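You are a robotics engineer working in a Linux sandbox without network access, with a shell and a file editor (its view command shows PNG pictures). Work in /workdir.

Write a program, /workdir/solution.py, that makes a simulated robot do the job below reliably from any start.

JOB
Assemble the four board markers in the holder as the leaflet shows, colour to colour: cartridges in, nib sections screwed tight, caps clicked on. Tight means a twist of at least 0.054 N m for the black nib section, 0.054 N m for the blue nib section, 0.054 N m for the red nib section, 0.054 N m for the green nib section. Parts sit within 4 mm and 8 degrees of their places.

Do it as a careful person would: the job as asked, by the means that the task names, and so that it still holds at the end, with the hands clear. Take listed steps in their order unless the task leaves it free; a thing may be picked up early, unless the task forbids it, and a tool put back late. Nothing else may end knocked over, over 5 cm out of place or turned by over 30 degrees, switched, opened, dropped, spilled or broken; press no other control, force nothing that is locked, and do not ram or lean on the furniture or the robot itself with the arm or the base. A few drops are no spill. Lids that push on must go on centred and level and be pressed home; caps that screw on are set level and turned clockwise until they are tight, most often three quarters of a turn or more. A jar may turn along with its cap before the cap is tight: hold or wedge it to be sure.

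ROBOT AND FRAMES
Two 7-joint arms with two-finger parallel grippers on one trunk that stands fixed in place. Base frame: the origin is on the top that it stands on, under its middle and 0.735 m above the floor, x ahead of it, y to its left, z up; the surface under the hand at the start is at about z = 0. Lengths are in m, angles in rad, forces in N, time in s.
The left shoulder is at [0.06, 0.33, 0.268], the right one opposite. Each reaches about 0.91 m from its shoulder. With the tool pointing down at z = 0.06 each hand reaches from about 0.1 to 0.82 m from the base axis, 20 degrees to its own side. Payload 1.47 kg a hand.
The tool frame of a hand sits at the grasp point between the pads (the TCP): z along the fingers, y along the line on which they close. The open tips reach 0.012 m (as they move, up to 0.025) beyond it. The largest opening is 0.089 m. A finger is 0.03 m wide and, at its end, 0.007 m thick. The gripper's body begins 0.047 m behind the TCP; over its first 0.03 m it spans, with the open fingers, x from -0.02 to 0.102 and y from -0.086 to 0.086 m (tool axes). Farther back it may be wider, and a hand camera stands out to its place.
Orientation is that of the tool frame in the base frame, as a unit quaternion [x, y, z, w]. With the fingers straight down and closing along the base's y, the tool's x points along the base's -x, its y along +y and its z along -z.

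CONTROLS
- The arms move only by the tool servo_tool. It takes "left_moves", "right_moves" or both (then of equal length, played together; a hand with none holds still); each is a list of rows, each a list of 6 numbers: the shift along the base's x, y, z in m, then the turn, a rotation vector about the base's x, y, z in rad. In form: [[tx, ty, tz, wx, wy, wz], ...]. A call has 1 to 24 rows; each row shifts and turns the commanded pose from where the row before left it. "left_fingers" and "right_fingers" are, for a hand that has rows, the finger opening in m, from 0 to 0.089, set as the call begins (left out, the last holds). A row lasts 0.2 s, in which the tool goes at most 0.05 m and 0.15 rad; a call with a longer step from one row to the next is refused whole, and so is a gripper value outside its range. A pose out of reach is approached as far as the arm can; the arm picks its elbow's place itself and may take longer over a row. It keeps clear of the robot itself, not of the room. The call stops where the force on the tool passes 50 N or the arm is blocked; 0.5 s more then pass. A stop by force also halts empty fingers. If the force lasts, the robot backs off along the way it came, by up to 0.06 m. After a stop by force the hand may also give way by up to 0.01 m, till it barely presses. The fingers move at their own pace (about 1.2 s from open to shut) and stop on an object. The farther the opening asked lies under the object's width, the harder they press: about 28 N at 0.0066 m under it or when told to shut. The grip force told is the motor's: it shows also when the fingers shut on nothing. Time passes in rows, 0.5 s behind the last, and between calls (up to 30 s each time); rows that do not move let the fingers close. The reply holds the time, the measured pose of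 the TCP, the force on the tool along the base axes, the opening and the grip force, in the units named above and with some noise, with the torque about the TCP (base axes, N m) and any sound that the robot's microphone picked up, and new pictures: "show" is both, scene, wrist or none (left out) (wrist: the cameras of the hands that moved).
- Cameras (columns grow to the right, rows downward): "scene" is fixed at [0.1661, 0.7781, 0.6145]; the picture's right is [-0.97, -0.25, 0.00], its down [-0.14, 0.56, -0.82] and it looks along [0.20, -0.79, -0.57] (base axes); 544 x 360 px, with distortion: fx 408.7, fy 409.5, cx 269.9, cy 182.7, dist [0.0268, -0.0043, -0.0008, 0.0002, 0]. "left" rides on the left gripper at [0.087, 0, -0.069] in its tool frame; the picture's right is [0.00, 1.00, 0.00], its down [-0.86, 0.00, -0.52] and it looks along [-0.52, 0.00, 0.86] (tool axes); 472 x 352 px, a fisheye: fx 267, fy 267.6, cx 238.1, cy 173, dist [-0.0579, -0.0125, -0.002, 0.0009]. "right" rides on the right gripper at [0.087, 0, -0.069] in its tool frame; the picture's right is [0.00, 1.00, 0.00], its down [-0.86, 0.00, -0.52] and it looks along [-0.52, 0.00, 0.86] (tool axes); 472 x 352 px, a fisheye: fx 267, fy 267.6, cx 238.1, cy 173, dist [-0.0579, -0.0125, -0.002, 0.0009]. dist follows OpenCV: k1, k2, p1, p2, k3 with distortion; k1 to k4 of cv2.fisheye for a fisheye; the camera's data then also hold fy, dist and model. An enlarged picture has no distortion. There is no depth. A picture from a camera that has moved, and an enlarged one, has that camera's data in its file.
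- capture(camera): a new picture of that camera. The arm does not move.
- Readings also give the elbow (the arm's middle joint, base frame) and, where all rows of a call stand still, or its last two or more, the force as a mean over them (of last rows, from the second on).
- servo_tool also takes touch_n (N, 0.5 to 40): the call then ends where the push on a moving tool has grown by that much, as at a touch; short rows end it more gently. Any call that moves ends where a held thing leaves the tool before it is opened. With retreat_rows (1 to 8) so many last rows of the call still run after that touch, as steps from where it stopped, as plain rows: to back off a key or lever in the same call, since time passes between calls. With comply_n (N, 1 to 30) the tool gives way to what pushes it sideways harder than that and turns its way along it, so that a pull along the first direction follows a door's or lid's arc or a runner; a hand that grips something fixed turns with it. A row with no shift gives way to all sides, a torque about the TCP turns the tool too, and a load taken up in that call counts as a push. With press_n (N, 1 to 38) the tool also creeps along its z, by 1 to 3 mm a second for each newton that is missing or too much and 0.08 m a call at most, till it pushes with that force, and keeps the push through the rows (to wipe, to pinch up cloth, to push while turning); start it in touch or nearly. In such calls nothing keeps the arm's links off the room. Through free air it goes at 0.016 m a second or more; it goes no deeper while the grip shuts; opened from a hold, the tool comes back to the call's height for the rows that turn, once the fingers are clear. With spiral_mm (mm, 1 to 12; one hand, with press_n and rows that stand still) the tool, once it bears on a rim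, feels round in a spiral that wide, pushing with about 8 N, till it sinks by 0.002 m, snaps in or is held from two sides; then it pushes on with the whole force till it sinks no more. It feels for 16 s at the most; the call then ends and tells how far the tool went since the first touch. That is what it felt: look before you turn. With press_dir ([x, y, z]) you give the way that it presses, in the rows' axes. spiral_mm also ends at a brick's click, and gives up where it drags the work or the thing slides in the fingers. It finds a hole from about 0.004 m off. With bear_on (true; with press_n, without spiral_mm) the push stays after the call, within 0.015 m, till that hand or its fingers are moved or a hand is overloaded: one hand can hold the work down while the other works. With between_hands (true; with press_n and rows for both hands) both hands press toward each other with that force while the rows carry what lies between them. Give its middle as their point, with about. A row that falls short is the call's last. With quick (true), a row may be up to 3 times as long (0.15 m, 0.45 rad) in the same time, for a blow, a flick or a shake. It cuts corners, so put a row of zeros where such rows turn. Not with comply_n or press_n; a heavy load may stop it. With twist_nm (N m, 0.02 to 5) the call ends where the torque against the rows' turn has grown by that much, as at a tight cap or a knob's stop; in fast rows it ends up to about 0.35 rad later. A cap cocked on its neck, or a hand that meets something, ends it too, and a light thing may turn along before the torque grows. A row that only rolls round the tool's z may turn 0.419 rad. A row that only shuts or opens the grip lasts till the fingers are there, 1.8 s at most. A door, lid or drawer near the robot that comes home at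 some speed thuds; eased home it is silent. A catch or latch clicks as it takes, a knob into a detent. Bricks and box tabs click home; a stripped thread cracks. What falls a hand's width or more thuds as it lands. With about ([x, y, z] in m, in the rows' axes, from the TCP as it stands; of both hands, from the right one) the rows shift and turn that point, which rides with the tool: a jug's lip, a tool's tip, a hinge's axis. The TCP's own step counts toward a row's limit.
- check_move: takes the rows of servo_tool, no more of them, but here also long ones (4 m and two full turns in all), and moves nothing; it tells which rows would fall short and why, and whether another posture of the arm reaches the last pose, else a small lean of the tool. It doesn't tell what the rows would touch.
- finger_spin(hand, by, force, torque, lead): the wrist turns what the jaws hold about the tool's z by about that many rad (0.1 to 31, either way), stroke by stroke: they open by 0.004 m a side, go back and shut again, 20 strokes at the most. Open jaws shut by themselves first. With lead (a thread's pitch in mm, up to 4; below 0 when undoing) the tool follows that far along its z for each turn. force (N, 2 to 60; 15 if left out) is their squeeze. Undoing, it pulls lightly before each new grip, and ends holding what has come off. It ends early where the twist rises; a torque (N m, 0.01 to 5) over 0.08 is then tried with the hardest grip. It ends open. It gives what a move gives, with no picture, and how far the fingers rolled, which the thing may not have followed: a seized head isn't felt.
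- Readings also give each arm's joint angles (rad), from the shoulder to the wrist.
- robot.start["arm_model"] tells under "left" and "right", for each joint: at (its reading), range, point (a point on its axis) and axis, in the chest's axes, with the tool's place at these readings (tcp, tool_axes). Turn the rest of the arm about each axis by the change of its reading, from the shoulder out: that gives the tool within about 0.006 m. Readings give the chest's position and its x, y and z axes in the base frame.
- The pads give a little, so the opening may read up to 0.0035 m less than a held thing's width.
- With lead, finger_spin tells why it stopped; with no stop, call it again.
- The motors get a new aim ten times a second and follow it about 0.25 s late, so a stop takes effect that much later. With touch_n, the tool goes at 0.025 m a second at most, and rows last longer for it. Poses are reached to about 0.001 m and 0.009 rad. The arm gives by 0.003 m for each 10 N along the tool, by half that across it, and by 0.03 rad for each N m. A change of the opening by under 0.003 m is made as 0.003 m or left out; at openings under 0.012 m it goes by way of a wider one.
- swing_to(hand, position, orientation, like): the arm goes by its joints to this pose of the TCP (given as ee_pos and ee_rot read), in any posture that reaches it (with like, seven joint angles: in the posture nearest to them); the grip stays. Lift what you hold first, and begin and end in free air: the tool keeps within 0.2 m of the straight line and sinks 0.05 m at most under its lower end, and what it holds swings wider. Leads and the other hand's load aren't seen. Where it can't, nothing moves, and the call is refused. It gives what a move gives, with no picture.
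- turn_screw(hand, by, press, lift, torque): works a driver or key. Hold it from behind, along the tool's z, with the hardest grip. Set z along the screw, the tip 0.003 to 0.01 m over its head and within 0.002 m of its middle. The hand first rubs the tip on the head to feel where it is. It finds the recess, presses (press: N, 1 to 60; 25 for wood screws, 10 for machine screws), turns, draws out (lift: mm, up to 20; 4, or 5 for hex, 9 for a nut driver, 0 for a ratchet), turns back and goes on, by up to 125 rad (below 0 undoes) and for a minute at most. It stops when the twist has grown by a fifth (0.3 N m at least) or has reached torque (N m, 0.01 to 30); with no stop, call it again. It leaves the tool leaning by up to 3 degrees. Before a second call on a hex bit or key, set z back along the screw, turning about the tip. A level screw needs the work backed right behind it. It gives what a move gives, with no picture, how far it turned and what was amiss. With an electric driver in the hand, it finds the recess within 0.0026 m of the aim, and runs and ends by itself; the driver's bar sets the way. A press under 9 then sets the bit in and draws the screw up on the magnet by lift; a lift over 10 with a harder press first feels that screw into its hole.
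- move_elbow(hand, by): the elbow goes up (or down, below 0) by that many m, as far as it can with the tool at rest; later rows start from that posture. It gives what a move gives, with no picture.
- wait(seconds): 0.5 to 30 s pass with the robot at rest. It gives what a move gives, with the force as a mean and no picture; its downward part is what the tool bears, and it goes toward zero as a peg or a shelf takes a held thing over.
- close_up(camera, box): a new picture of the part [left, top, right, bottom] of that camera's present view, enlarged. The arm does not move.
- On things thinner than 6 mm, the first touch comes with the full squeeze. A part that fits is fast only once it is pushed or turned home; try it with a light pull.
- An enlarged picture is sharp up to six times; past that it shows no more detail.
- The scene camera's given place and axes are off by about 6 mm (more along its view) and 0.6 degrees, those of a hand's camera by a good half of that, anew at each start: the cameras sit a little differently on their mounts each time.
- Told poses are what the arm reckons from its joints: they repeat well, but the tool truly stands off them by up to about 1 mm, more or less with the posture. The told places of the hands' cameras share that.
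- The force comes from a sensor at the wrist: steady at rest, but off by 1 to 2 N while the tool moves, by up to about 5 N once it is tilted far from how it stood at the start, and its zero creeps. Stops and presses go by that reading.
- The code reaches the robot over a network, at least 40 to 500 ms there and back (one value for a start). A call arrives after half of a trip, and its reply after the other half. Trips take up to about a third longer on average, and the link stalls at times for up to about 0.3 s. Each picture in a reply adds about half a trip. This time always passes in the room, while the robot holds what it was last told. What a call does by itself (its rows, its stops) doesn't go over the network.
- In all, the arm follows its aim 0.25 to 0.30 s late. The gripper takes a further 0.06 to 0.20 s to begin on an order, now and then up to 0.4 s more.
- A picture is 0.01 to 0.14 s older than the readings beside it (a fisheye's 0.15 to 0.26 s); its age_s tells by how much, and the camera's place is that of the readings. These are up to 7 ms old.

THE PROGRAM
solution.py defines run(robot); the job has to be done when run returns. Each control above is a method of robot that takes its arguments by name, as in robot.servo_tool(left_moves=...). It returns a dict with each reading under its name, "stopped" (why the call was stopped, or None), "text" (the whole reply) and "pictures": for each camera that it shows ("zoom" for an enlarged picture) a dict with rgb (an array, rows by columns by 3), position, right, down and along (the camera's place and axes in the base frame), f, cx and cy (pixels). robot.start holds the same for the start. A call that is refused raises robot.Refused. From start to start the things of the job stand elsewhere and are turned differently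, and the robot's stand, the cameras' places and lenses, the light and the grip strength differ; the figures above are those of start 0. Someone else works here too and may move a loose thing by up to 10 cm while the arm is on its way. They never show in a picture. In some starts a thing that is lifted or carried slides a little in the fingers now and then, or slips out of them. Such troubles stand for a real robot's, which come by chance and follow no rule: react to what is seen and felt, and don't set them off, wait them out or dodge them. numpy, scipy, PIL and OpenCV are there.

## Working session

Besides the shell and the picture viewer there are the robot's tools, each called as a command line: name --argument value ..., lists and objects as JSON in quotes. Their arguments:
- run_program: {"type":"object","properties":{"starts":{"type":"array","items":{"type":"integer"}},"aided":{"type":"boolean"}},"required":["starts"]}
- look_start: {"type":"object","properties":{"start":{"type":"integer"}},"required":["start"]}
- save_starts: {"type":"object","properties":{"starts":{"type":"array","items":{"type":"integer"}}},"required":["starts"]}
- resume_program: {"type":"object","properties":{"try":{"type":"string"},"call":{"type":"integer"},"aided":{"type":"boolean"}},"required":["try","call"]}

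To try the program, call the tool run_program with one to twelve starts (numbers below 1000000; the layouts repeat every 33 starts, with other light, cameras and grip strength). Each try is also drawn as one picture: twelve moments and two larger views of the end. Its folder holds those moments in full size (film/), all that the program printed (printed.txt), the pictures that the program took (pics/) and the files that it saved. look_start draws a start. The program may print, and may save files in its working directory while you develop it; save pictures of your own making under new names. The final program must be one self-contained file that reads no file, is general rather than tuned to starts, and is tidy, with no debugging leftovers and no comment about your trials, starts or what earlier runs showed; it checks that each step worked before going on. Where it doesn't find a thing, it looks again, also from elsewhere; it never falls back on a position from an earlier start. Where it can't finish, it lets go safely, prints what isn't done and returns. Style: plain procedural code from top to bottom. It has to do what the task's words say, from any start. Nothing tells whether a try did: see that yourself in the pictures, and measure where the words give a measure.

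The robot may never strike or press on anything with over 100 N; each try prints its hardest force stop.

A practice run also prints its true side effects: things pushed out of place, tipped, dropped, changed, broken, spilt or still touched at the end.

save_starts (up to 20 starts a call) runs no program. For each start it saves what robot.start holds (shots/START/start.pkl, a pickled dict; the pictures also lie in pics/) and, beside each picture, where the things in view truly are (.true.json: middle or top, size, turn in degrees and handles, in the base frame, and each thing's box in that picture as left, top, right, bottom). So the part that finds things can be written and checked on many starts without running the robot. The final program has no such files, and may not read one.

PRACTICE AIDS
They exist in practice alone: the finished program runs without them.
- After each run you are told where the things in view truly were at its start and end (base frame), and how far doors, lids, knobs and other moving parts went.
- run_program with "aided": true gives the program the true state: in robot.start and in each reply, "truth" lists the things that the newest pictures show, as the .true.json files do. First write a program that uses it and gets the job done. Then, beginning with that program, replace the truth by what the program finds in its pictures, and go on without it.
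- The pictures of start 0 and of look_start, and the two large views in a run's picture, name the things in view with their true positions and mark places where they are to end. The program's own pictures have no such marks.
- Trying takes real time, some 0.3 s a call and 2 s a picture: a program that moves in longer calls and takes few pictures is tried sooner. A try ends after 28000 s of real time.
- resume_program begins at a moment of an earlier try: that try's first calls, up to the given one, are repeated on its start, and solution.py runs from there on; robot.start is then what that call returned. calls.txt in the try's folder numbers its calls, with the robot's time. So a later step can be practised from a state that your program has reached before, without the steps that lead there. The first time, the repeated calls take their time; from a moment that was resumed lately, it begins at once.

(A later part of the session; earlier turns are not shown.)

```bash
cd /workdir && cat src/30_motion.py src/40_look.py src/45_fit.py
```

```text
# ---------------------------------------------------------------- moving
def command(name, **arguments):
    world['reading'] = getattr(world['robot'], name)(**arguments)
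    world['heard'] += ''.join(line for line in world['reading']['text'].splitlines() if 'heard' in line)
    return world['reading']


def reading(hand, name):
    return np.array(world['reading'][hand + '_' + name], float)


def tool_pose(hand):
    return reading(hand, 'ee_pos'), Rotation.from_quat(reading(hand, 'ee_rot')).as_matrix()


def servo(hand, shift=(0, 0, 0), turn=(0, 0, 0), step=0.02, turn_step=0.1, rows=1, opening=None, **options):
    """Moves the tool straight in even rows, and tells why it was stopped, if it was."""
    count = int(max(rows, np.ceil(np.linalg.norm(shift) / step), np.ceil(np.linalg.norm(turn) / turn_step)))
    row = (np.r_[shift, turn] / count).tolist()
    if opening is not None:
        options[hand + '_fingers'] = float(opening)
    for done in range(0, count, 24):
        stopped = command('servo_tool', **{hand + '_moves': [row] * min(24, count - done)}, **options)['stopped']
        if stopped:
            return stopped
    return None


def servo_to(hand, p, R, **options):
    here, axes = tool_pose(hand)
    return servo(hand, p - here, Rotation.from_matrix(R @ axes.T).as_rotvec(), **options)


def settle_at(hand, p, R):
    """Brings the tool to a pose nearby, and tells whether it got there."""
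    for _ in range(3):
        servo_to(hand, p, R)
        if np.linalg.norm(tool_pose(hand)[0] - p) < 0.0007:
            break
    here, axes = tool_pose(hand)
    return np.linalg.norm(here - p) < 0.003 and np.abs(axes - R).max() < 0.04


def set_fingers(hand, opening):
    servo(hand, opening=opening)


def tool_balls(hand):
    """The gripper as it is now, with what it holds."""
    balls, load = gripper_balls(reading(hand, 'grip_width')), world['held'][hand]
    return np.vstack([balls, part_balls(load)]) if load else balls


def upward(R):
    """The steepest way up between the pads, per unit of height."""
    along_pads = UP - R[..., 1] * R[..., 2:, 1]
    return along_pads / along_pads[..., 2:]


def way_up(balls, p, R):
    """The shift that takes the balls above all loose things."""
    return upward(R) * max(TALLEST + 0.015 - (placed(balls, p, R)[:, 2] - balls[:, 3]).min(), 0.001)


def rise_clear(hand):
    """Lifts the tool straight up, above all loose things."""
    return not servo(hand, way_up(tool_balls(hand), *tool_pose(hand)))


def way_is_free(hand, corners, balls, solids, margin):
    """Whether the straight joint moves between the corners keep the margin, or what their two ends have of it."""
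    at_ends = arm_gap(hand, corners[[0, -1]], balls, solids) - 0.003
    for step in (0.25, 0.03):
        q = np.vstack([np.linspace(a, b, int(np.abs(b - a).max() / step) + 2) for a, b in zip(corners, corners[1:])])
        away = np.linalg.norm(q[:, None] - corners[[0, -1]], axis=2)
        needed = np.minimum(margin, (at_ends + 0.03 * away).min(1))
        if not (in_range(corners[1:]).all() and (arm_gap(hand, q, balls, solids) >= needed).all()):
            return False
    return True


def free_ways(hand, start, goal, balls, solids):
    """Yields free ways as lists of corner postures, the shorter ones first."""
    if way_is_free(hand, np.array([start, goal]), balls, solids, 0.015):
        yield [start, goal]
    for spread in (0.15, 0.3, 0.5, 0.8, 1.1):
        share = np.sort(world['chance'].uniform(0, 1, (120, 2, 1)), 1)
        aside = world['chance'].normal(0, spread, (120, 1, 7)) + world['chance'].normal(0, spread / 3, (120, 2, 7))
        ways = np.concatenate([np.tile(start, (120, 1, 1)), start + share * (goal - start) + aside,
                               np.tile(goal, (120, 1, 1))], 1)
        tools = forward(hand, ways.reshape(-1, 7))['p'].reshape(120, 4, 3)
        length = (np.linalg.norm(np.diff(ways, axis=1), axis=2) + 4 * np.linalg.norm(np.diff(tools, axis=1), axis=2)).sum(1)
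        for way in ways[np.argsort(length)]:
            if way_is_free(hand, way, balls, solids, 0.015):
                yield list(way)


def swing_along(hand, way):
    """Follows a way in swings that are short enough to keep to it, and that tip a load only a little each."""
    for a, b in zip(way, way[1:]):
        up = forward(hand, np.linspace(a, b, 9))['R'][:, 2]
        tipping = angle_between(up[:-1], up[1:]).max() * 8 if world['held'][hand] else 0
        for q in np.linspace(a, b, int(max(np.abs(b - a).max() / 1.2, tipping / 0.5)) + 2)[1:]:
            f = forward(hand, q)
            stopped = command('swing_to', hand=hand, position=f['p'][0].tolist(), like=q.tolist(),
                              orientation=Rotation.from_matrix(f['R'][0]).as_quat().tolist())['stopped']
            if stopped:
                return False
    return True


def travel(hand, goal, solids=()):
    """Takes the arm through free air to a posture, and tells whether it got there. One that it can't get to is barred."""
    balls, solids = tool_balls(hand), air_solids(hand) + list(solids)
    for attempt in range(3):
        ways = free_ways(hand, reading(hand, 'joint angles'), goal, balls, solids)
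        way = next(itertools.islice(ways, attempt, None), None)
        if way is None:
            break
        try:
            return swing_along(hand, way)
        except world['robot'].Refused:
            continue
    world['barred'][hand].append(goal)
    return False


def park(hand):
    """Takes an arm out of the way, minding the other one where it really is."""
    if np.abs(reading(hand, 'joint angles') - PARKED[hand]).max() < 0.25:
        return True
    return travel(hand, PARKED[hand], robot_solids(hand, reading(OTHER[hand], 'joint angles')))


def go_to(hand, posture):
    """Takes an arm to a posture, once the other one is parked."""
    return park(OTHER[hand]) and travel(hand, posture)
# ---------------------------------------------------------------- taking pictures
def read_lens(hand):
    """The hand camera's data, with its place in the tool frame."""
    picture = world['robot'].start['pictures'][hand]
    return dict(eye=CAMERA_PLACE, axes=CAMERA_AXES, dist=picture['dist'], size=np.array(picture['rgb'].shape[1::-1]),
                f=np.array([picture['f'], picture['fy']]), centre=np.array([picture['cx'], picture['cy']]))


def close_up(hand, point, radius, masked=True):
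    """An enlarged picture of the ball round a point, taken at rest, as a view: the picture with its camera's place."""
    lens = world['lens'][hand]
    command('wait', seconds=0.6)
    p, R = tool_pose(hand)
    ray = ((point - p) @ R - lens['eye']) @ lens['axes']
    off = angle_between(ray, [0, 0, 1])
    pixel = lens['centre'] + lens['f'] * unit(ray[:2]) * off * (1 + lens['dist'] @ off ** np.array([2, 4, 6, 8]))
    half = np.clip(lens['f'][0] * np.arctan2(radius, np.linalg.norm(ray)), 38, 150)
    pixel = np.clip(pixel, half, lens['size'] - half)
    reply = world['robot'].close_up(camera=hand, box=np.r_[pixel - half, pixel + half].round().astype(int).tolist())
    picture = reply['pictures']['zoom']
    return add_layers(dict(rgb=picture['rgb'], f=picture['f'], centre=np.array([picture['cx'], picture['cy']]),
                           eye=p + R @ lens['eye'], axes=R @ lens['axes'], hand=hand, p=p, R=R, masked=masked,
                           opening=reading(hand, 'grip_width')))


def viewpoints(hand, point, distance, count, below_middle=-0.25):
    """Postures from which the camera sees the point, from directions as unlike as can be.

    The point lies by the given angle below the picture's middle; unless told otherwise, clear of the fingers.
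    """
    lens = world['lens'][hand]
    sight = frame(CAMERA_AXES @ [0, np.sin(below_middle), np.cos(below_middle)], [1, 0, 0])
    solids, balls = air_solids(hand), tool_balls(hand)
    stand, things = robot_solids(hand), room_solids() + thing_solids()
    near = reading(hand, 'joint angles')
    options = []
    for slant, azimuth in itertools.product((0.25, 0.5), np.arange(12) * np.pi / 6):
        back = np.cos(slant) * UP + np.sin(slant) * heading(azimuth)
        line = point + np.linspace(0.03, distance, 40)[:, None] * back
        if gap_to(stand, line, 0.0) < 0.01:
            continue
        rolls = [frame(-back, heading(roll)) @ sight.T for roll in np.arange(6) * np.pi / 3]
        q = np.vstack([inverse(hand, point + distance * back - R @ lens['eye'], R) for R in rolls])
        cost = strain(hand, q) + 0.15 * np.linalg.norm(q - near, axis=1)
        best = np.argsort(cost)[:60:4]
        if len(best):
            q, cost = q[best], cost[best]
            fine = (arm_gap(hand, q, balls, solids) > 0.015) & (cost < 2.5) & ~barred(hand, q)
            cost = cost + 2 * crowding(hand, q, balls) + 10 * (gap_to(things, line, 0.0) < 0.012)
            if fine.any():
                options.append((back, q[fine][cost[fine].argmin()], cost[fine].min()))
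    if len(options) < count:
        return []
    backs, costs = np.array([o[0] for o in options]), np.array([o[2] for o in options])
    sets = np.array(list(itertools.combinations(range(len(options)), count)))
    apart = angle_between(backs[:, None], backs)[sets[:, :, None], sets[:, None]] + 9 * np.eye(count)
    return [options[i][1] for i in sets[np.argmax(apart.min((1, 2)) - 0.1 * costs[sets].mean(1))]]


def look_round(point, distance=0.47, radius=0.18):
    """Views of the table round a point from three sides."""
    for hand in HANDS:
        postures = viewpoints(hand, point, distance, 3)
        if postures:
            views = []
            while postures:
                here = reading(hand, 'joint angles')
                postures.sort(key=lambda q: -np.abs(q - here).max())
                if go_to(hand, postures.pop()):
                    views.append(close_up(hand, point, radius))
            return views
    return []
# ---------------------------------------------------------------- matching shapes to pictures
def add_layers(view):
    """Adds how light, how pale and how much like each colour every pixel is, blank where the gripper hides it."""
    rgb = cv2.GaussianBlur(view['rgb'].astype(np.float32), (0, 0), 0.7) + 8
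    r, g, b = np.moveaxis(rgb, 2, 0)
    view.update(light=np.log(rgb.max(2)), pale=np.log(rgb.min(2)), r=np.log(r), g=np.log(g), b=np.log(b))
    view['red'] = np.clip((1 - np.maximum(g, b) / r - 0.25) / 0.25, 0, 1)
    view['green'] = np.clip((1 - np.maximum(r, b) / g - 0.2) / 0.2, 0, 1)
    view['blue'] = np.clip((1 - np.maximum(r, g) / b - 0.22) / 0.25, 0, 1)
    hidden = np.zeros(r.shape, np.uint8)
    if view['masked']:
        for corners in finger_blocks(view['opening']):
            outline = cv2.convexHull(pixels_of(view, corners @ view['R'].T + view['p']).round().astype(np.int32))
            cv2.fillConvexPoly(hidden, outline, 1)
    usual = np.percentile(view['light'], 75)
    view['black'] = np.clip(usual - view['light'] - 0.1, 0, 1.5) * (1 - view['red'] - view['green'] - view['blue'])
    for layer in COLOURS + ('light', 'pale', 'r', 'g', 'b'):
        view[layer] = np.where(hidden, np.nan, view[layer]).astype(np.float32)
    return view


def finger_blocks(opening):
    """The corners, in the tool frame, of blocks that cover the fingers and their links."""
    tip, inner = fingertip(opening), opening / 2
    blocks = [([-0.016, 0.016], [inner - 0.0005, inner + 0.008], [tip - 0.04, tip + 0.0005]),
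              ([-0.012, 0.012], [inner, inner + 0.014], [tip - 0.04, tip - 0.009]),
              ([-0.02, 0.02], [inner, inner + 0.04], [-0.055, tip - 0.038])]
    return [np.array(list(itertools.product(*block))) * [1, side, 1] for block in blocks for side in (1, -1)]


def pixels_of(view, points):
    ahead = (points - view['eye']) @ view['axes']
    return view['centre'] + view['f'] * ahead[..., :2] / np.maximum(ahead[..., 2:], 1e-3)


def sample(view, layer, points):
    """A layer's values at the points (an array n by ... by 3); not a number where the view does not show them."""
    where = pixels_of(view, points).astype(np.float32).reshape(len(points), -1, 2)
    return cv2.remap(view[layer], where, None, cv2.INTER_LINEAR, borderValue=np.nan).reshape(points.shape[:-1])


def showing(views, point):
    """Those of the views that have the point in their picture, clear of its border."""
    around = point + 0.015 * np.vstack([np.eye(3), -np.eye(3)])
    return [view for view in views if np.isfinite(sample(view, 'pale', around[None])).all()]


def rise(view, layer, points, ways, widths):
    """How much a layer rises across edges (n by m points, and the ways across them), from -1 to 1 for each width."""
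    if layer == 'contrast':
        return np.minimum(np.linalg.norm([rise(view, c, points, ways, np.array(widths) * 0.4) for c in 'rgb'], axis=0), 1)
    across = ways[:, :, None] * np.array(widths)[:, None]
    difference = sample(view, layer, points[:, :, None] + across) - sample(view, layer, points[:, :, None] - across)
    return np.tanh(2 * difference).reshape(len(points), -1)


def agreement(responses):
    """One score for each pose, from the responses of its edges in the views; hidden edges count but little."""
    responses = np.concatenate(responses, 1)
    return 1.2 * np.nansum(responses, 1) / (np.isfinite(responses).sum(1) + 0.2 * responses.shape[1])


def widths_for(view, point):
    """Edges are probed the more widely, the farther off they are."""
    return np.array([0.002, 0.005, 0.011]) * (np.linalg.norm(point - view['eye']) + 0.03)


def climb(score, spread, rounds=14, count=100):
    """The offsets, of about the given spread, that get the best score (the cross-entropy method)."""
    mean, shape = np.zeros(len(spread)), np.eye(len(spread))
    for _ in range(rounds):
        tries = world['chance'].multivariate_normal(mean, shape, count, method='eigh')
        tries[0] = mean
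        best = tries[np.argsort(-score(tries * spread))[:count // 7]]
        shape = 0.3 * shape + 0.7 * (best - mean).T @ (best - mean) / len(best)
        mean = best.mean(0)
    return mean * spread


def camera_offset(views):
    """How far a hand's camera sits from its told place, by where it sees the fingers, and how well they match."""
    tip, inner = fingertip(views[0]['opening']), views[0]['opening'] / 2
    share = np.linspace(0.1, 0.9, 6)[:, None, None]
    points = (FINGER_EDGES[:, 0] * (1 - share) + FINGER_EDGES[:, 1] * share) + [0, inner, tip]
    outward = unit(np.cross(FINGER_EDGES[:, 1] - FINGER_EDGES[:, 0], points - CAMERA_PLACE))
    points, outward = (np.vstack([a, a * [1, -1, 1]]).reshape(-1, 3) for a in (points, outward))

    def score(offsets, widths):
        return agreement([rise(view, 'light', (points - offsets[:, None]) @ view['R'].T + view['p'],
                               outward[None] @ view['R'].T, widths) for view in views])

    rough = climb(lambda offsets: score(offsets, (0.0005, 0.0012, 0.0025)), np.full(3, 0.005), 10, 500)
    offset = rough + climb(lambda offsets: score(rough + offsets, (0.0002, 0.0005)), np.full(3, 0.001))
    return offset, score(offset[None], (0.0004,))[0]


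def holder_edges():
    """Points on the rims of the holes, the tags and the top itself, with the ways across them toward the white."""
    edges = []
    for x in HOLE_PLACES:
        edges += [([x, 0, 0] + 0.0102 * heading(a), heading(a)) for a in np.arange(8) * np.pi / 4]
        for side in (1, -1):
            edges += [([x + side * 0.012, TAG_PLACE + y, 0], [side, 0, 0]) for y in (-0.003, 0.003)]
            edges += [([x + along, TAG_PLACE + side * 0.006, 0], [0, side, 0]) for along in (-0.007, 0.007)]
            edges += [([x * 1.2, side * HOLDER_HALF[1], 0], [0, -side, 0]),
                      ([side * HOLDER_HALF[0], x / 3, 0], [-side, 0, 0])]
    return np.moveaxis(np.array(edges), 1, 0)


def holder_match(views, tops, axes, coarse=False):
    points, ways = (edges @ np.swapaxes(axes, 1, 2) for edges in holder_edges())
    return agreement([rise(view, 'pale', points + tops[:, None], ways,
                           (0.004,) if coarse else widths_for(view, tops[0])) for view in views])


def fit_holder(holder, views, spread):
    """The holder's best pose near a guess; the spread is that of its place in x, y and z and of its turn."""
    def poses(offsets):
        return holder['top'] + offsets[:, :3], turn_about(2, offsets[:, 3]) @ holder['axes']

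    tops, axes = poses(climb(lambda offsets: holder_match(views, *poses(offsets)), np.array(spread))[None])
    return dict(holder, top=tops[0], axes=axes[0], match=holder_match(views, tops, axes)[0])


def camera_turn(holder, views):
    """How a hand's camera is turned about the fingers from its told axes, by the holder in views from many sides."""
    points, ways = (edges @ holder['axes'].T for edges in holder_edges())

    def score(offsets):
        moved = holder['top'] + offsets[:, None, :3] + points + offsets[:, None, 3:4] * np.cross(UP, points)
        responses = []
        for view in views:
            turned = moved - np.cross((offsets[:, 4:] @ view['R'].T)[:, None], moved - view['p'])
            responses.append(rise(view, 'pale', turned, ways[None], widths_for(view, holder['top']) * 0.7))
        return agreement(responses) - 0.002 * ((offsets[:, 4:] / 0.006) ** 2).sum(1)

    return Rotation.from_rotvec(climb(score, np.array([0.001] * 3 + [0.006] * 4), 22, 140)[4:]).as_matrix()


def part_edges(edges, eye, bases, axes):
    """For n poses of a part: points on the given edges as they are seen from the eye, and the ways across them."""
    sight = bases + axes * edges[0][1] - eye
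    along = (sight * axes).sum(1, keepdims=True)
    distance = np.linalg.norm(sight - along * axes, axis=1, keepdims=True) + 1e-9
    away = (sight - along * axes) / distance
    side = np.cross(axes, away)
    cos = along / np.hypot(along, distance)
    onward = np.sqrt(1 - cos ** 2) * axes - cos * away
    probes = []
    for what, s, *sizes in edges:
        if what == 'side':
            end, r, end_r, count = sizes
            slope = (end_r - r) / (end - s)
            behind = np.clip((slope * along - r) / distance, -1, 1)
            for share, sign in itertools.product((np.arange(count) + 0.5) / count, (1, -1)):
                radial = behind * away + sign * np.sqrt(1 - behind ** 2) * side
                probes.append((s + share * (end - s), radial * (r + share * (end_r - r)), unit(slope * axes - radial)))
        elif what == 'dot':
            for a in np.arange(8) * np.pi / 4:
                radial = np.sin(a) * side + np.cos(a) * away
                probes.append((s, radial * sizes[0], radial * 0.5))
        else:
            sign = -1 if what == 'foot' else 1
            behind = -1 if what == 'band' else np.where(cos * sign > 0, -1, 1)
            for a in np.linspace(-1.1, 1.1, 6 if sizes[0] > 0.003 else 2):
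                inward = -axes if what == 'band' else -unit(np.abs(cos) * np.sin(a) * side + sign * np.cos(a) * onward)
                probes.append((s, sizes[0] * (np.sin(a) * side + np.cos(a) * behind * away), inward))
    return np.stack([bases + axes * s + radial for s, radial, _ in probes], 1), np.stack([way for *_, way in probes], 1)


def part_match(part, views, bases, axes, coarse=False):
    shape = SHAPES[part['kind']]
    looks = shape.get('held' if 'width' in part else 'seated' if 'sunk' in part else 'edges', shape['edges'])
    return agreement([rise(view, part['colour'] if look == 'colour' else look, *part_edges(edges, view['eye'], bases, axes),
                           (0.003,) if coarse else widths_for(view, bases[0]))
                      for view in views for look, edges in looks.items()])


def fit_part(part, views, axes, spread, pivot=None):
    """A part's best pose near a guess; the spread is that of its shifts along and its turns about the given axes.

    It turns about its middle, or about the place on its axis that the pivot gives.
    """
    spread, pivot = np.array(spread) + 1e-9, length_of(part['kind']) / 2 if pivot is None else pivot

    def poses(offsets):
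        turned = Rotation.from_rotvec(offsets[:, 3:] @ axes.T).apply(part['axis'])
        return part['base'] + offsets[:, :3] @ axes.T + (part['axis'] - turned) * pivot, turned

    def score(offsets):
        return part_match(part, views, *poses(offsets)) - 0.004 * ((offsets / spread) ** 2).sum(1)

    bases, turned = poses(climb(score, spread)[None])
    return dict(part, base=bases[0], axis=turned[0], match=part_match(part, views, bases, turned)[0])


def right_way_round(cap, views):
    """Above zero if the views show the cap's lower end to be the wider one and hollow, below zero if its upper end."""
    votes = []
    for view in views:
        sight = unit(middle_of(cap) - view['eye'])
        facing = sight @ cap['axis']
        near = -unit(sight - facing * cap['axis'])
        side = np.cross(near, cap['axis'])
        places, radii = np.array([0.002, 0.004, 0.006, 0.032, 0.034, 0.036]), np.linspace(0.008, 0.013, 26)
        across = cap['base'] + places[:, None, None, None] * cap['axis'] + np.outer([1, -1], radii)[:, :, None] * side
        falls = np.maximum(-np.diff(sample(view, cap['colour'], across), axis=2), 0) ** 2
        widths = ((falls * radii[1:]).sum(2) / (falls.sum(2) + 1e-9)).sum(1)
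        taper = np.median(widths[:3]) - np.median(widths[3:])
        votes.append(np.clip(taper / 0.0012, -1, 1) if abs(taper) < 0.003 else 0)
        a = np.linspace(-1.1, 1.1, 9)[:, None]
        end = cap['base'] + cap['axis'] * (0 if facing > 0 else length_of('cap')) + near * 0.0035
        light = sample(view, 'light', np.array([end + a * 0.003 * side,
                                                middle_of(cap) + 0.0104 * (np.cos(a) * near + np.sin(a) * side)]))
        votes.append(4 * facing * np.clip(np.percentile(light[1], 25) - np.median(light[0]) - 0.5, -0.5, 0.5))
    return np.nansum(votes)
```

```bash
cd /workdir && cat src/50_find.py src/55_search.py
```

```text
# ---------------------------------------------------------------- finding things
GOOD_MATCH = 0.45
FAIR_MATCH = 0.3


def spots(views, colour, height, count):
    """The places at a height where the views agree on a small patch of the colour, the clearest first."""
    x, y = np.meshgrid(np.arange(-0.08, 0.64, 0.003), np.arange(-0.3, 0.82, 0.003))
    grid = np.stack([x, y, np.full(x.shape, height)], 2)
    values = np.array([sample(view, colour, grid) for view in views])
    seen = np.isfinite(values).sum(0)
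    shared = np.where(seen > 1, np.nansum(values, 0) - np.nan_to_num(values).max(0) / 2, 0) / np.maximum(seen - 0.5, 1)
    patch = ndimage.gaussian_filter(shared, 1.5) - ndimage.gaussian_filter(shared, 7)
    peaks = (patch == ndimage.maximum_filter(patch, 7)) & (patch > 0.1)
    places = grid[peaks][np.argsort(-patch[peaks])]
    return [place for place in places if len(showing(views, place)) > 1][:count]


def find_holder(views):
    """The holder's pose and the colours of its holes, found by its red tag or at its last place, or None."""
    guesses = [(1, world['holder'])] if 'holder' in world else []
    axes = np.repeat(turn_about(2, np.arange(180) * np.pi / 90), 4, 0)
    for tag in spots(views, 'red', 0.037, 8):
        tops = tag - (axes @ np.tile([[[x], [TAG_PLACE], [0]] for x in HOLE_PLACES], (180, 1, 1)))[:, :, 0]
        scores = holder_match(showing(views, tag), tops, axes, coarse=True)
        guesses += [(scores[i], dict(top=tops[i], axes=axes[i])) for i in np.argsort(-scores)[:2]]
    found = []
    for _, holder in sorted(guesses, key=lambda guess: -guess[0])[:4]:
        near = showing(views, holder['top']) or views
        holder = fit_holder(holder, near, (0.003, 0.003, 0.004, 0.03))
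        tags = holder['top'] + np.array([[x, TAG_PLACE, 0] for x in HOLE_PLACES]) @ holder['axes'].T
        looks = np.nansum([[sample(view, colour, tags[None])[0] for colour in COLOURS] for view in views], 0)
        order = max(itertools.permutations(range(4)), key=lambda slots: looks[range(4), slots].sum())
        if holder['match'] > GOOD_MATCH and looks[range(4), order].min() > 0.5:
            found.append(dict(holder, holes={colour: HOLE_PLACES[slot] for colour, slot in zip(COLOURS, order)}))
    return max(found, key=lambda holder: holder['match'], default=None)


def resting_axes(kind):
    """Groups of the directions that a part's axis may have at rest, each with the height of its spot."""
    spot, dip = SHAPES[kind]['spot'], SHAPES[kind]['dip']
    lying = np.array([heading(a) * np.cos(dip) - UP * np.sin(dip) for a in np.arange(24) * np.pi / 12])
    groups = [(lying, SHAPES[kind]['rest'] - spot * np.sin(dip)), (UP[None], spot + 0.003)]
    return groups + [(-UP[None], spot)] if kind == 'cap' else groups


def odd_axes(kind):
    """Such groups for a part that leans on something, or lies or stands on a rack or on the holder."""
    sloping = np.array([heading(a) * np.cos(slope) + UP * np.sin(slope)
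                        for a in np.arange(24) * np.pi / 12 for slope in np.arange(-3, 4) * 0.28])
    return ([(sloping, height) for height in (0.015, 0.03, 0.045)]
            + [(UP[None], SHAPES[kind]['spot'] + foot) for foot in (0.019, 0.035)])


def turned_round(part):
    """A part's pose with its ends swapped and its coloured stretch where it was."""
    lying_nib = part['kind'] == 'nib' and not is_upright(part)
    axis = part['axis'] * [-1, -1, 1 if lying_nib else -1]
    return dict(part, axis=axis, base=part['base'] + (part['axis'] - axis) * SHAPES[part['kind']]['hue'] / 2)


def slid_along(part, views):
    """A part's best pose on the line of its axis."""
    bases = part['base'] + np.outer(np.linspace(-0.6, 0.6, 61) * SHAPES[part['kind']]['hue'], part['axis'])
    return dict(part, base=bases[part_match(part, views, bases, np.tile(part['axis'], (61, 1))).argmax()])


def refit(part, views, shift, turn):
    """A loose part's pose from views from several sides, from a guess that may have it the wrong way round."""
    axes, spread = frame(UP, part['axis']), np.array([shift, shift, shift, turn, turn, 0.15])
    if is_long(part['kind']):
        part = fit_part(part, views, axes, spread)
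        guesses = [slid_along(guess, views) for guess in (part, turned_round(part))]
    else:
        guesses = [part, turned_round(part)] if part['kind'] == 'nib' else [part]
    part = max((fit_part(guess, views, axes, spread) for guess in guesses), key=lambda fit: fit['match'])
    if part['kind'] == 'cap' and right_way_round(part, views) < 0:
        part = turned_round(part)
    return fit_part(part, views, axes, spread / 2)


def rack_slots():
    middle, axes = world['board']
    return middle + np.outer(RACK_SLOTS, axes[:, 1]) + RACK_PLACE * axes[:, 0]


def rough_poses(part, views, solids, groups):
    """The most likely poses of a part outside the solids, each with the views that show it."""
    x, y = np.meshgrid(*[np.linspace(-0.008, 0.008, 5)] * 2)
    shifts, guesses = np.stack([x.ravel(), y.ravel(), 0 * x.ravel()], 1), []
    for directions, height in groups:
        axes = np.repeat(directions, len(shifts), 0)
        places = spots(views, part['colour'], height + 0.005, 60)
        count = 16 if part['colour'] == 'black' else 6
        if 'board' in world and is_long(part['kind']) and len(directions) == 1:
            places, count = list(rack_slots() + UP * (height + 0.005)) + places, count + 4
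        for place in [place for place in places if gap_to(solids, place[None], 0.0) > 0][:count]:
            near = showing(views, place)
            if len(near) > 1:
                bases = place + np.tile(shifts, (len(directions), 1)) - axes * SHAPES[part['kind']]['spot']
                scores = part_match(part, near, bases, axes, coarse=True)
                guesses.append((scores.max(), dict(part, base=bases[scores.argmax()], axis=axes[scores.argmax()]), near))
    guesses.sort(key=lambda guess: -guess[0])
    return [guess[1:] for guess in guesses[:2 * len(groups)] if guess[0] > 0.15]


def find_parts(views, names, solids):
    """The poses of those of the named parts that the views show outside the solids. A single one may rest anyhow."""
    candidates = []
    for kind, colour in names:
        groups = resting_axes(kind) + (odd_axes(kind) if len(names) == 1 else [])
        candidates += [refit(guess, near, 0.003, 0.1 if len(names) == 1 else 0.04)
                       for guess, near in rough_poses(dict(kind=kind, colour=colour), views, solids, groups)]
    found = {}
    for part in sorted(candidates, key=lambda part: -part['match']):
        name = part['kind'], part['colour']
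        taken = [solid for other in found.values() for solid in part_solids(other)]
        spot = part['base'] + part['axis'] * SHAPES[part['kind']]['spot']
        if name not in found and part['match'] > FAIR_MATCH and gap_to(taken + solids, spot[None], 0.002) > 0:
            found[name] = part
    return found


def locate_board(parts):
    """The board's middle and axes, from the row in which barrels and cartridges stand in their racks, or None."""
    rods = np.array([part['base'] * [1, 1, 0] for part in parts.values() if part['axis'][2] > 0.9])
    board, most = None, 5
    for (left, right), slot in itertools.product(itertools.permutations(rods, 2), RACK_SLOTS):
        if left[1] - right[1] > 0.24:
            axes = frame(UP, np.cross(left - right, UP))
            apart = rods[:, None] - left - np.outer(RACK_SLOTS - slot, axes[:, 1])
            misses = np.linalg.norm(apart, axis=2)
            count = np.maximum(0, 1 - (misses / 0.006) ** 2).sum()
            if count > most:
                board, most = (left + apart[misses < 0.006].mean(0) - axes @ [RACK_PLACE, slot, 0], axes), count
    return board


def at_rest(part):
    """A loose part's pose with the height and slope that the board or the table gives it, where that is plain."""
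    kind, (middle, axes) = part['kind'], world['board']
    lying, dip = not is_upright(part), SHAPES[kind]['dip']
    ends = part['base'] + np.outer([0, 0.8 * length_of(kind)], part['axis'])
    outside = (np.abs((ends - middle) @ axes) - BOARD_HALF)[:, :2].max(1)
    if outside.max() > -0.002 and outside.min() < 0.011:
        return part
    axis = unit(part['axis'] * [1, 1, 0]) * np.cos(dip) - UP * np.sin(dip) if lying else UP * np.sign(part['axis'][2])
    base = middle_of(part) - axis * length_of(kind) / 2
    height = BOARD_TOP * (outside.max() < 0) + (SHAPES[kind]['rest'] if lying else length_of(kind) * (axis[2] < 0))
    plain = abs(base[2] - height) < 0.003 and angle_between(axis, part['axis']) < 0.08
    return dict(part, axis=axis, base=np.r_[base[:2], height]) if plain else part


def locate_leaflet(views):
    """The foot and axes of the leaflet, by the grey panel on it; if that isn't seen, a pose that keeps well off it."""
    middle, axes = world['board']
    foot, lean = middle + axes[:, 0] * 0.171, turn_about(1, LEAFLET_LEAN)
    edges = [([0, y, u], [0, 0, way]) for y in np.linspace(-0.19, -0.06, 12) for u, way in ((0.049, -1), (0.091, 1))]
    edges += [([0, y, u], [0, way, 0]) for u in np.linspace(0.052, 0.088, 8) for y, way in ((-0.195, -1), (-0.057, 1))]
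    points, ways = np.moveaxis(np.array(edges), 1, 0) @ (axes @ lean).T
    near = showing(views, foot + points.mean(0)) or views

    def score(offsets, widths=(0.001, 0.003)):
        moved = foot + offsets[:, None, :2] @ axes.T[:2] + points + offsets[:, None, 2:] * np.cross(UP, points)
        return agreement([rise(view, 'pale', moved, ways[None], widths) for view in near])

    grid = np.array(list(itertools.product(np.arange(-0.05, 0.07, 0.005), np.arange(-0.07, 0.07, 0.005), [0])))
    rough = grid[np.argmax(score(grid, (0.004,)))]
    offset = rough + climb(lambda offsets: score(rough + offsets), np.array([0.003, 0.003, 0.02]))
    if score(offset[None])[0] < 0.3:
        return foot - axes[:, 0] * 0.03, axes
    return foot + axes[:, :2] @ offset[:2], turn_about(2, offset[2]) @ axes
# ---------------------------------------------------------------- searching the table
SURVEYS = ([(0.44, -0.03), (0.16, -0.03), (0.16, 0.25), (0.44, 0.25), (0.44, 0.53), (0.16, 0.53)],
           [(0.25, 0.68), (0.47, 0.66), (0.5, 0.39), (0.3, 0.39), (0.06, 0.16), (0.3, 0.11), (0.5, 0.11), (0.33, -0.17)])


def calibrate(hand):
    """Measures where the hand's camera really sits, by its own fingers against the table."""
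    set_fingers(hand, 0.04)
    for ahead in (0.3, 0.22, 0.38):
        views = []
        for posture in viewpoints(hand, np.array([ahead, SHOULDER[hand][1] * 0.35, 0]), 0.45, 2, 0.12):
            if go_to(hand, posture):
                p, R = tool_pose(hand)
                views.append(close_up(hand, p + R @ [0.01, 0, 0.015], 0.04, masked=False))
        offset, match = camera_offset(views) if views else (None, 0)
        if match > 0.6:
            world['lens'][hand]['eye'] = CAMERA_PLACE + offset
            return True
    return False


def aim_cameras(views):
    """Corrects the cameras' axes, in the views as well, by the holder as they show it from several sides."""
    for hand in HANDS:
        own = [view for view in views if view['hand'] == hand]
        near, lens = showing(own, world['holder']['top']), world['lens'][hand]
        if len(near) > 2:
            turn = camera_turn(world['holder'], near)
            lens.update(eye=turn @ lens['eye'], axes=turn @ lens['axes'])
            for view in own:
                view.update(eye=view['p'] + view['R'] @ lens['eye'], axes=view['R'] @ lens['axes'])


def survey(places):
    return [view for x, y in places for view in look_round(np.array([x, y, 0.02]))]


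def note_holder(holder):
    """Takes over a new pose of the holder; what is set in it goes along."""
    world['holder'] = holder
    for name, part in world['parts'].items():
        if 'sunk' in part:
            note_seated(name, part['sunk'])


def note_seated(name, sunk=0.0):
    seat = seat_pose(name)
    world['parts'][name] = dict(seat, base=seat['base'] - UP * sunk, sunk=sunk)


def look_for_holder():
    """Finds the holder anew, first round its last place and then everywhere."""
    views = look_round(world['holder']['top'], 0.45, 0.2)
    for places in SURVEYS + ([],):
        holder = find_holder(views) if len(views) > 1 else None
        if holder:
            if np.linalg.norm(holder['top'] - world['holder']['top']) > 0.02:
                views += look_round(holder['top'], 0.4, 0.13)
            if abs(holder['top'][2] - world['holder']['top'][2]) < 0.004:
                holder['top'][2] = world['holder']['top'][2]
            note_holder(fit_holder(holder, showing(views, holder['top']) or views, (0.001, 0.001, 0, 0.005)))
            return True
        views += survey(places)
    return False


def confirm(part):
    """Looks closely at what seems to be a loose part, and tells whether it is. It is noted as what it turns out to be."""
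    kind, colour = part['kind'], part['colour']
    views = look_round(middle_of(part), 0.34, 0.05 + 0.4 * length_of(kind))
    if len(views) > 1:
        alike = [other for other in KINDS if is_long(other) == is_long(kind)
                 and 'sunk' not in world['parts'].get((other, colour), {})]
        part = max((refit(dict(part, kind=other), views, 0.003, 0.08) for other in alike), key=lambda fit: fit['match'])
    name, lowest = (part['kind'], colour), part_balls(part)[:, 2].min()
    if lowest > 0.001 and part['match'] > world['parts'].get(name, dict(match=0.38 if is_long(kind) else 0.52))['match']:
        world['parts'][name] = at_rest(part)
    return (kind, colour) in world['parts']


def note_parts(names, views):
    """Notes those of the parts that the views show and a close look confirms; tells whether all are now known."""
    mistaken = []
    for _ in range(3):
        missing = [name for name in names if name not in world['parts']]
        found = find_parts(views, missing, room_solids() + robot_solids('left') + thing_solids() + mistaken)
        wrong = [part for part in found.values() if not confirm(part)]
        if not wrong:
            break
        mistaken += [solid for part in wrong for solid in part_solids(part)]
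    return all(name in world['parts'] for name in names)


def look_for(name, place):
    """Finds a part anew, first round the place where it was last and then everywhere."""
    world['parts'].pop(name, None)
    if note_parts([name], look_round(np.r_[place[:2], 0.02], 0.42, 0.17)):
        return True
    return any(note_parts([name], survey(places)) for places in SURVEYS)


def take_stock():
    """Finds the holder, the board, the leaflet and all parts; tells whether it did."""
    names, views = list(itertools.product(KINDS, COLOURS)), []
    for places in SURVEYS:
        views += survey(places)
        if 'holder' not in world:
            holder = find_holder(views)
            if not holder:
                continue
            world['holder'] = holder
            views += look_round(holder['top'], 0.36, 0.11)
            aim_cameras(views)
            world['holder'] = fit_holder(holder, showing(views, holder['top']), (0.001, 0.001, 0.001, 0.005))
        if 'board' not in world:
            rods = find_parts(views, names[:8], robot_solids('left') + [holder_solid()])
            board = locate_board(rods)
            if not board:
                continue
            world['board'] = board
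            world['leaflet'] = locate_leaflet(views)
            world['parts'] = {name: at_rest(rod) for name, rod in rods.items() if rod['axis'][2] > 0.9
                              and np.linalg.norm(rack_slots() - rod['base'] * [1, 1, 0], axis=1).min() < 0.005}
        if note_parts(names[:8], views) & note_parts(names[8:], views):
            return True
    return False
```

```bash
cd /workdir && cat src/60_plan.py
```

```text
# ---------------------------------------------------------------- planning how to take and put a part
EASY = 13.5
SPARES = np.array([0.016, 0.010, 0.006, 0.003])


def slanted(slant, side, opening):
    """In the tool frame: a part's axis when the tool's z is slanted from it, with the camera on one side or the other;
    the direction across that axis, away from the hand; and the corner of the pads that leads in this direction.
    """
    return (np.array([side * np.sin(slant), 0, -np.cos(slant)]), np.array([side * np.cos(slant), 0, np.sin(slant)]),
            np.array([0.015 * side * (1 if slant < 1.6 else -1), 0, fingertip(opening)]))


def side_grips(kind, slant, side, depth, shifts):
    """A part's poses in the tool frame when the pads hold it by its sides, each with the cost of that grip.

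    The leading corner of the pads reaches beyond the axis by the depth, and the pads are shifted along the axis. With
    the pads below their proper stretch, the part can be moved but not set in. A short part that the camera sees end
    on hides what it goes onto.
    """
    width, (first, last) = 2 * radius_of(kind), SHAPES[kind]['grip']
    axis, beyond, corner = slanted(slant, side, width)
    line = corner - depth * beyond + np.outer(np.arange(-0.05, 0.05, 0.0002), axis)
    on_pad = line[(np.abs(line[:, 0]) <= 0.015) & (np.abs(line[:, 2] - corner[2] + 0.019) <= 0.019)]
    awkward = 0.3 * (side > 0) + (slant if is_long(kind) else np.clip(3 * (1.57 - slant), 0, 2) * (side > 0))
    loads = []
    for shift in shifts:
        held = min(first + shift + len(on_pad) * 0.0002, last) - max(first + shift, 0)
        if held > 0.005:
            loads.append(dict(kind=kind, base=on_pad[0] - axis * (first + shift), axis=axis, width=width,
                              cost=awkward + 0.03 / min(held, 0.02) + 0.008 / min(depth, 0.008) + 30 * abs(shift)))
    return loads


def grips(part, to_set_in):
    """The ways to hold a part, either to set it in or to lay it down. A cap can also be laid down by its ends."""
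    kind, depths = part['kind'], np.arange(0.003, 0.0115, 0.001)
    shifts = np.arange(-8, 4) * 0.008 if is_long(kind) else np.arange(-6, 7) * 0.004
    if is_upright(part):
        depths, shifts = [0.015 if to_set_in else 0.7 * radius_of(kind)], shifts[::2]
    loads = [load for slant, side, depth in itertools.product(np.radians(np.arange(0, 140, 15)), (-1, 1), depths)
             for load in side_grips(kind, slant, side, depth, shifts[shifts >= 0] if to_set_in else shifts)]
    if kind == 'cap' and not to_set_in:
        loads += [dict(kind=kind, base=np.array([x, -length_of(kind) / 2, fingertip(length_of(kind)) - depth]),
                       axis=np.array([0, 1.0, 0]), width=length_of(kind), cost=5 + 100 * abs(x) - 200 * depth)
                  for x in np.arange(-2, 3) * 0.005 for depth in (0, 0.004, 0.008)]
    return [dict(load, colour=part['colour']) for load in loads]


def saddles(part):
    """A lying part's poses in the tool frame when the finger tips hover over it, one on either side of its top."""
    kind, radius, loads = part['kind'], radius_of(part['kind']), []
    end = SHAPES[kind]['body'][0][1]
    for slant, side, share in itertools.product(np.radians([50, 65, 80, 100, 115, 130]), (-1, 1), (0.25, 0.5, 0.75)):
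        axis, beyond, corner = slanted(slant, side, 1.3 * radius)
        loads.append(dict(kind=kind, colour=part['colour'], base=corner + (0.76 * radius + 0.003) * beyond - share * end * axis,
                          axis=axis, width=1.3 * radius, lean=0.55, cost=abs(slant - 1.57) + 2 * abs(share - 0.5)))
    return loads


def tool_axes_for(load, pose):
    """The tool's axes, with the jaws closing about level and the fingers not upward, that have the load at a pose."""
    R = (frame(pose['axis'], np.cross(UP, pose['axis']) + [1e-4, 0, 0]) @ turn_about(2, np.arange(24) * np.pi / 12)
         @ frame(load['axis'], [0, 1, 0]).T)
    return R[(np.abs(R[:, 2, 1]) < load.get('lean', 0.4)) & (R[:, 2, 2] < 0.1)]


def room_for_fingers(opening, p, R, solids):
    """The gap round the open gripper at each pose; none where it would touch even what lies beneath it."""
    balls = gripper_balls(opening)
    centres, radii = placed(balls, p, R), balls[:, 3] + 0.003 * (balls[:, 3] > 0.015)
    room = np.where(gap_to(solids, centres, radii) > 0.0008, 0.0037, 0)
    if room.any():
        raised = (centres + 0.003 * upward(R)[:, None])[room > 0]
        room[room > 0] = np.minimum(gap_to(solids, raised, radii), 0.0037)
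    return room


def stances(loads, pose, spares=SPARES):
    """The tool's poses and openings that have one of the loads at a pose, with room for the fingers, the best first."""
    solids = room_solids() + robot_solids('left') + thing_solids((pose['kind'], pose['colour'])) + part_solids(pose)
    found = []
    for width in {load['width'] for load in loads}:
        tried = [(load, R) for load in loads if load['width'] == width for R in tool_axes_for(load, pose)]
        if tried:
            R = np.array([R for _, R in tried])
            p = pose['base'] - np.array([R @ load['base'] for load, R in tried])
            openings = width + np.array(spares)
            rooms = np.array([room_for_fingers(opening, p, R, solids) for opening in openings])
            found += [dict(load=tried[i][0], p=p[i], R=R[i], opening=openings[rooms[:, i].argmax()],
                           cost=tried[i][0]['cost'] + 0.005 / rooms[:, i].max() + 3 * abs(R[i, 2, 1]))
                      for i in np.flatnonzero(rooms.max(0) > 0.001)]
    return sorted(found, key=lambda stance: stance['cost'])


def postures_for(hand, stance, stride):
    """The stance with each of some postures in free air above it from which the arm can come down to it."""
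    balls, p, R = gripper_balls(stance['opening']), stance['p'], stance['R']
    solids = room_solids() + robot_solids(hand) + thing_solids((stance['load']['kind'], stance['load']['colour']))
    lift = way_up(np.vstack([balls, part_balls(stance['load'])]), p, R)
    q = inverse(hand, p, R)
    cost = strain(hand, q) + 0.1 * np.linalg.norm(q - reading(hand, 'joint angles'), axis=1)
    order, options = np.argsort(cost), []
    for group in (order[:1], order[2:120:stride]):
        if len(group):
            way, ok = slide(hand, q[group], lift)
            way = np.concatenate([q[None, group], way])
            ok &= (arm_gap(hand, way.reshape(-1, 7), balls, solids).reshape(way.shape[:2]) > 0).all(0)
            ok &= ~barred(hand, way[-1])
            crowded = np.maximum(crowding(hand, way[0], balls), crowding(hand, way[-1], balls))
            costs = stance['cost'] + cost[group] + strain(hand, way[-1]) + crowded + (hand == 'right')
            options += [dict(stance, hand=hand, above=way[-1, i], cost=costs[i]) for i in np.flatnonzero(ok)]
            if (ok & (crowded < 0.1)).any():
                break
    return options


def with_posture(hand, stance):
    return cheapest(postures_for(hand, stance, 8))


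def cheapest(options):
    return min(filter(None, options), key=lambda option: option['cost'], default=None)


def best_stance(hand, load, pose):
    """The hand's best stance with the load at a pose, if it can be with no other marker in line with its camera."""
    others = [solid for (_, colour), part in world['parts'].items() if 'sunk' in part and colour != pose['colour']
              for solid in part_solids(part)]
    options = stances([load], pose)
    for stance in options:
        sight = unit((pose['base'] - stance['p'] - stance['R'] @ CAMERA_PLACE) * [1, 1, 0])
        line = (pose['base'] + np.outer(np.linspace(-0.11, 0.11, 23), sight)) * [1, 1, 0] + UP * 0.08
        stance['cost'] += 0.7 * (gap_to(others, line, 0.012) < 0)
    return cheapest(with_posture(hand, stance) for stance in options)


def ways_to_take(part, to_set_in):
    """The best stances that take a part, one for each hand and direction of the tool, the best first."""
    directions = {}
    for stance in stances(grips(part, to_set_in), part):
        directions.setdefault(tuple(stance['R'].round(1).ravel()), stance)
    found = [with_posture(hand, stance) for hand in HANDS for stance in list(directions.values())[:100]]
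    return sorted(filter(None, found), key=lambda stance: stance['cost'])


def plan_move(takes, goal):
    """That one of the stances for taking a part which best lets the hand put it at the goal, or None."""
    plans, tried = [], set()
    for take in takes:
        grip = take['hand'], *take['load']['axis']
        if grip not in tried and len(plans) < 4:
            tried.add(grip)
            put = best_stance(take['hand'], take['load'], goal)
            if put:
                plans.append(dict(take, cost=take['cost'] + put['cost']))
    return cheapest(plans)


def better_places(part):
    """The shifts by which a lying part can be slid to where it can be taken, each with the cost of that."""
    middle, axes = world['board']
    solids = room_solids() + robot_solids('left') + thing_solids((part['kind'], part['colour']))
    balls, bounds = part_balls(part), np.maximum(np.abs((middle_of(part) - middle) @ axes), BOARD_HALF) + 0.025
    found = []
    for azimuth, distance in itertools.product(np.arange(12) * np.pi / 6, (0.025, 0.045, 0.07)):
        shift = turn_about(2, azimuth) @ unit(part['axis'] * [1, 1, 0]) * distance
        gaps = gap_to(solids, balls[:, :3] + UP * 0.003 + np.linspace(0, 1, 15)[:, None, None] * shift, balls[:, 3])
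        if gaps.min() > min(gaps[0], 0.002) - 0.001 and (np.abs((middle_of(part) + shift - middle) @ axes) < bounds).all():
            goal = dict(part, base=part['base'] + shift)
            takes = ways_to_take(goal, False)
            if takes:
                found.append((shift, takes[0]['cost'] + 20 * distance + 0.01 / max(gaps[-1], 0.002)))
    return sorted(found, key=lambda option: option[1])


def plan_drag(part):
    """The stance and shift by which the finger tips drag a lying part out of a tight place, or None."""
    solids = room_solids() + robot_solids('left') + thing_solids((part['kind'], part['colour']))
    starts = [] if is_upright(part) else stances(saddles(part), part, [0])
    for shift, _ in better_places(part) if starts else []:
        options = []
        for stance in starts:
            way = stance['p'] + np.linspace(0, 1, 8)[:, None] * shift
            if len(options) < 6 and room_for_fingers(stance['opening'], way, np.tile(stance['R'], (8, 1, 1)), solids).all():
                options += [with_posture(hand, stance) for hand in HANDS if with_posture(hand, dict(stance, p=way[-1]))]
        if cheapest(options):
            return dict(cheapest(options), shift=shift)
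    return None


def seat_pose(name):
    """Where a part stands once it is set in."""
    kind, colour = name
    holder = world['holder']
    foot = holder['top'] + holder['axes'][:, 0] * holder['holes'][colour] - UP * 2 * HOLDER_HALF[2]
    return dict(kind=kind, colour=colour, base=foot + UP * SHAPES[kind]['seat'], axis=UP)


def open_places(name):
    """Poses in which a part can lie in the open on the board, within easy reach, the best places first."""
    kind, colour = name
    middle, axes = world['board']
    grid = np.array([middle + axes @ [x, y, BOARD_TOP]
                     for x in np.arange(-0.12, 0.06, 0.02) for y in np.arange(-0.2, 0.21, 0.02)])
    room = np.array([gap_to(thing_solids(name), grid[:, None], radius) > 0 for radius in np.arange(0.02, 0.1, 0.01)]).sum(0)
    awkward = np.abs(np.linalg.norm(grid[:, :2] - SHOULDER['left'][:2], axis=1) - 0.33)
    places = []
    for i in np.argsort(20 * awkward - room):
        if room[i] > 2 and all(np.linalg.norm(grid[i] - place) > 0.07 for place in places):
            places.append(grid[i])
    return [dict(kind=kind, colour=colour, axis=axis,
                 base=place + UP * SHAPES[kind]['rest'] - axis * [1, 1, 0] * length_of(kind) / 2)
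            for place in places[:4] for axis in resting_axes(kind)[0][0][::3]]
```

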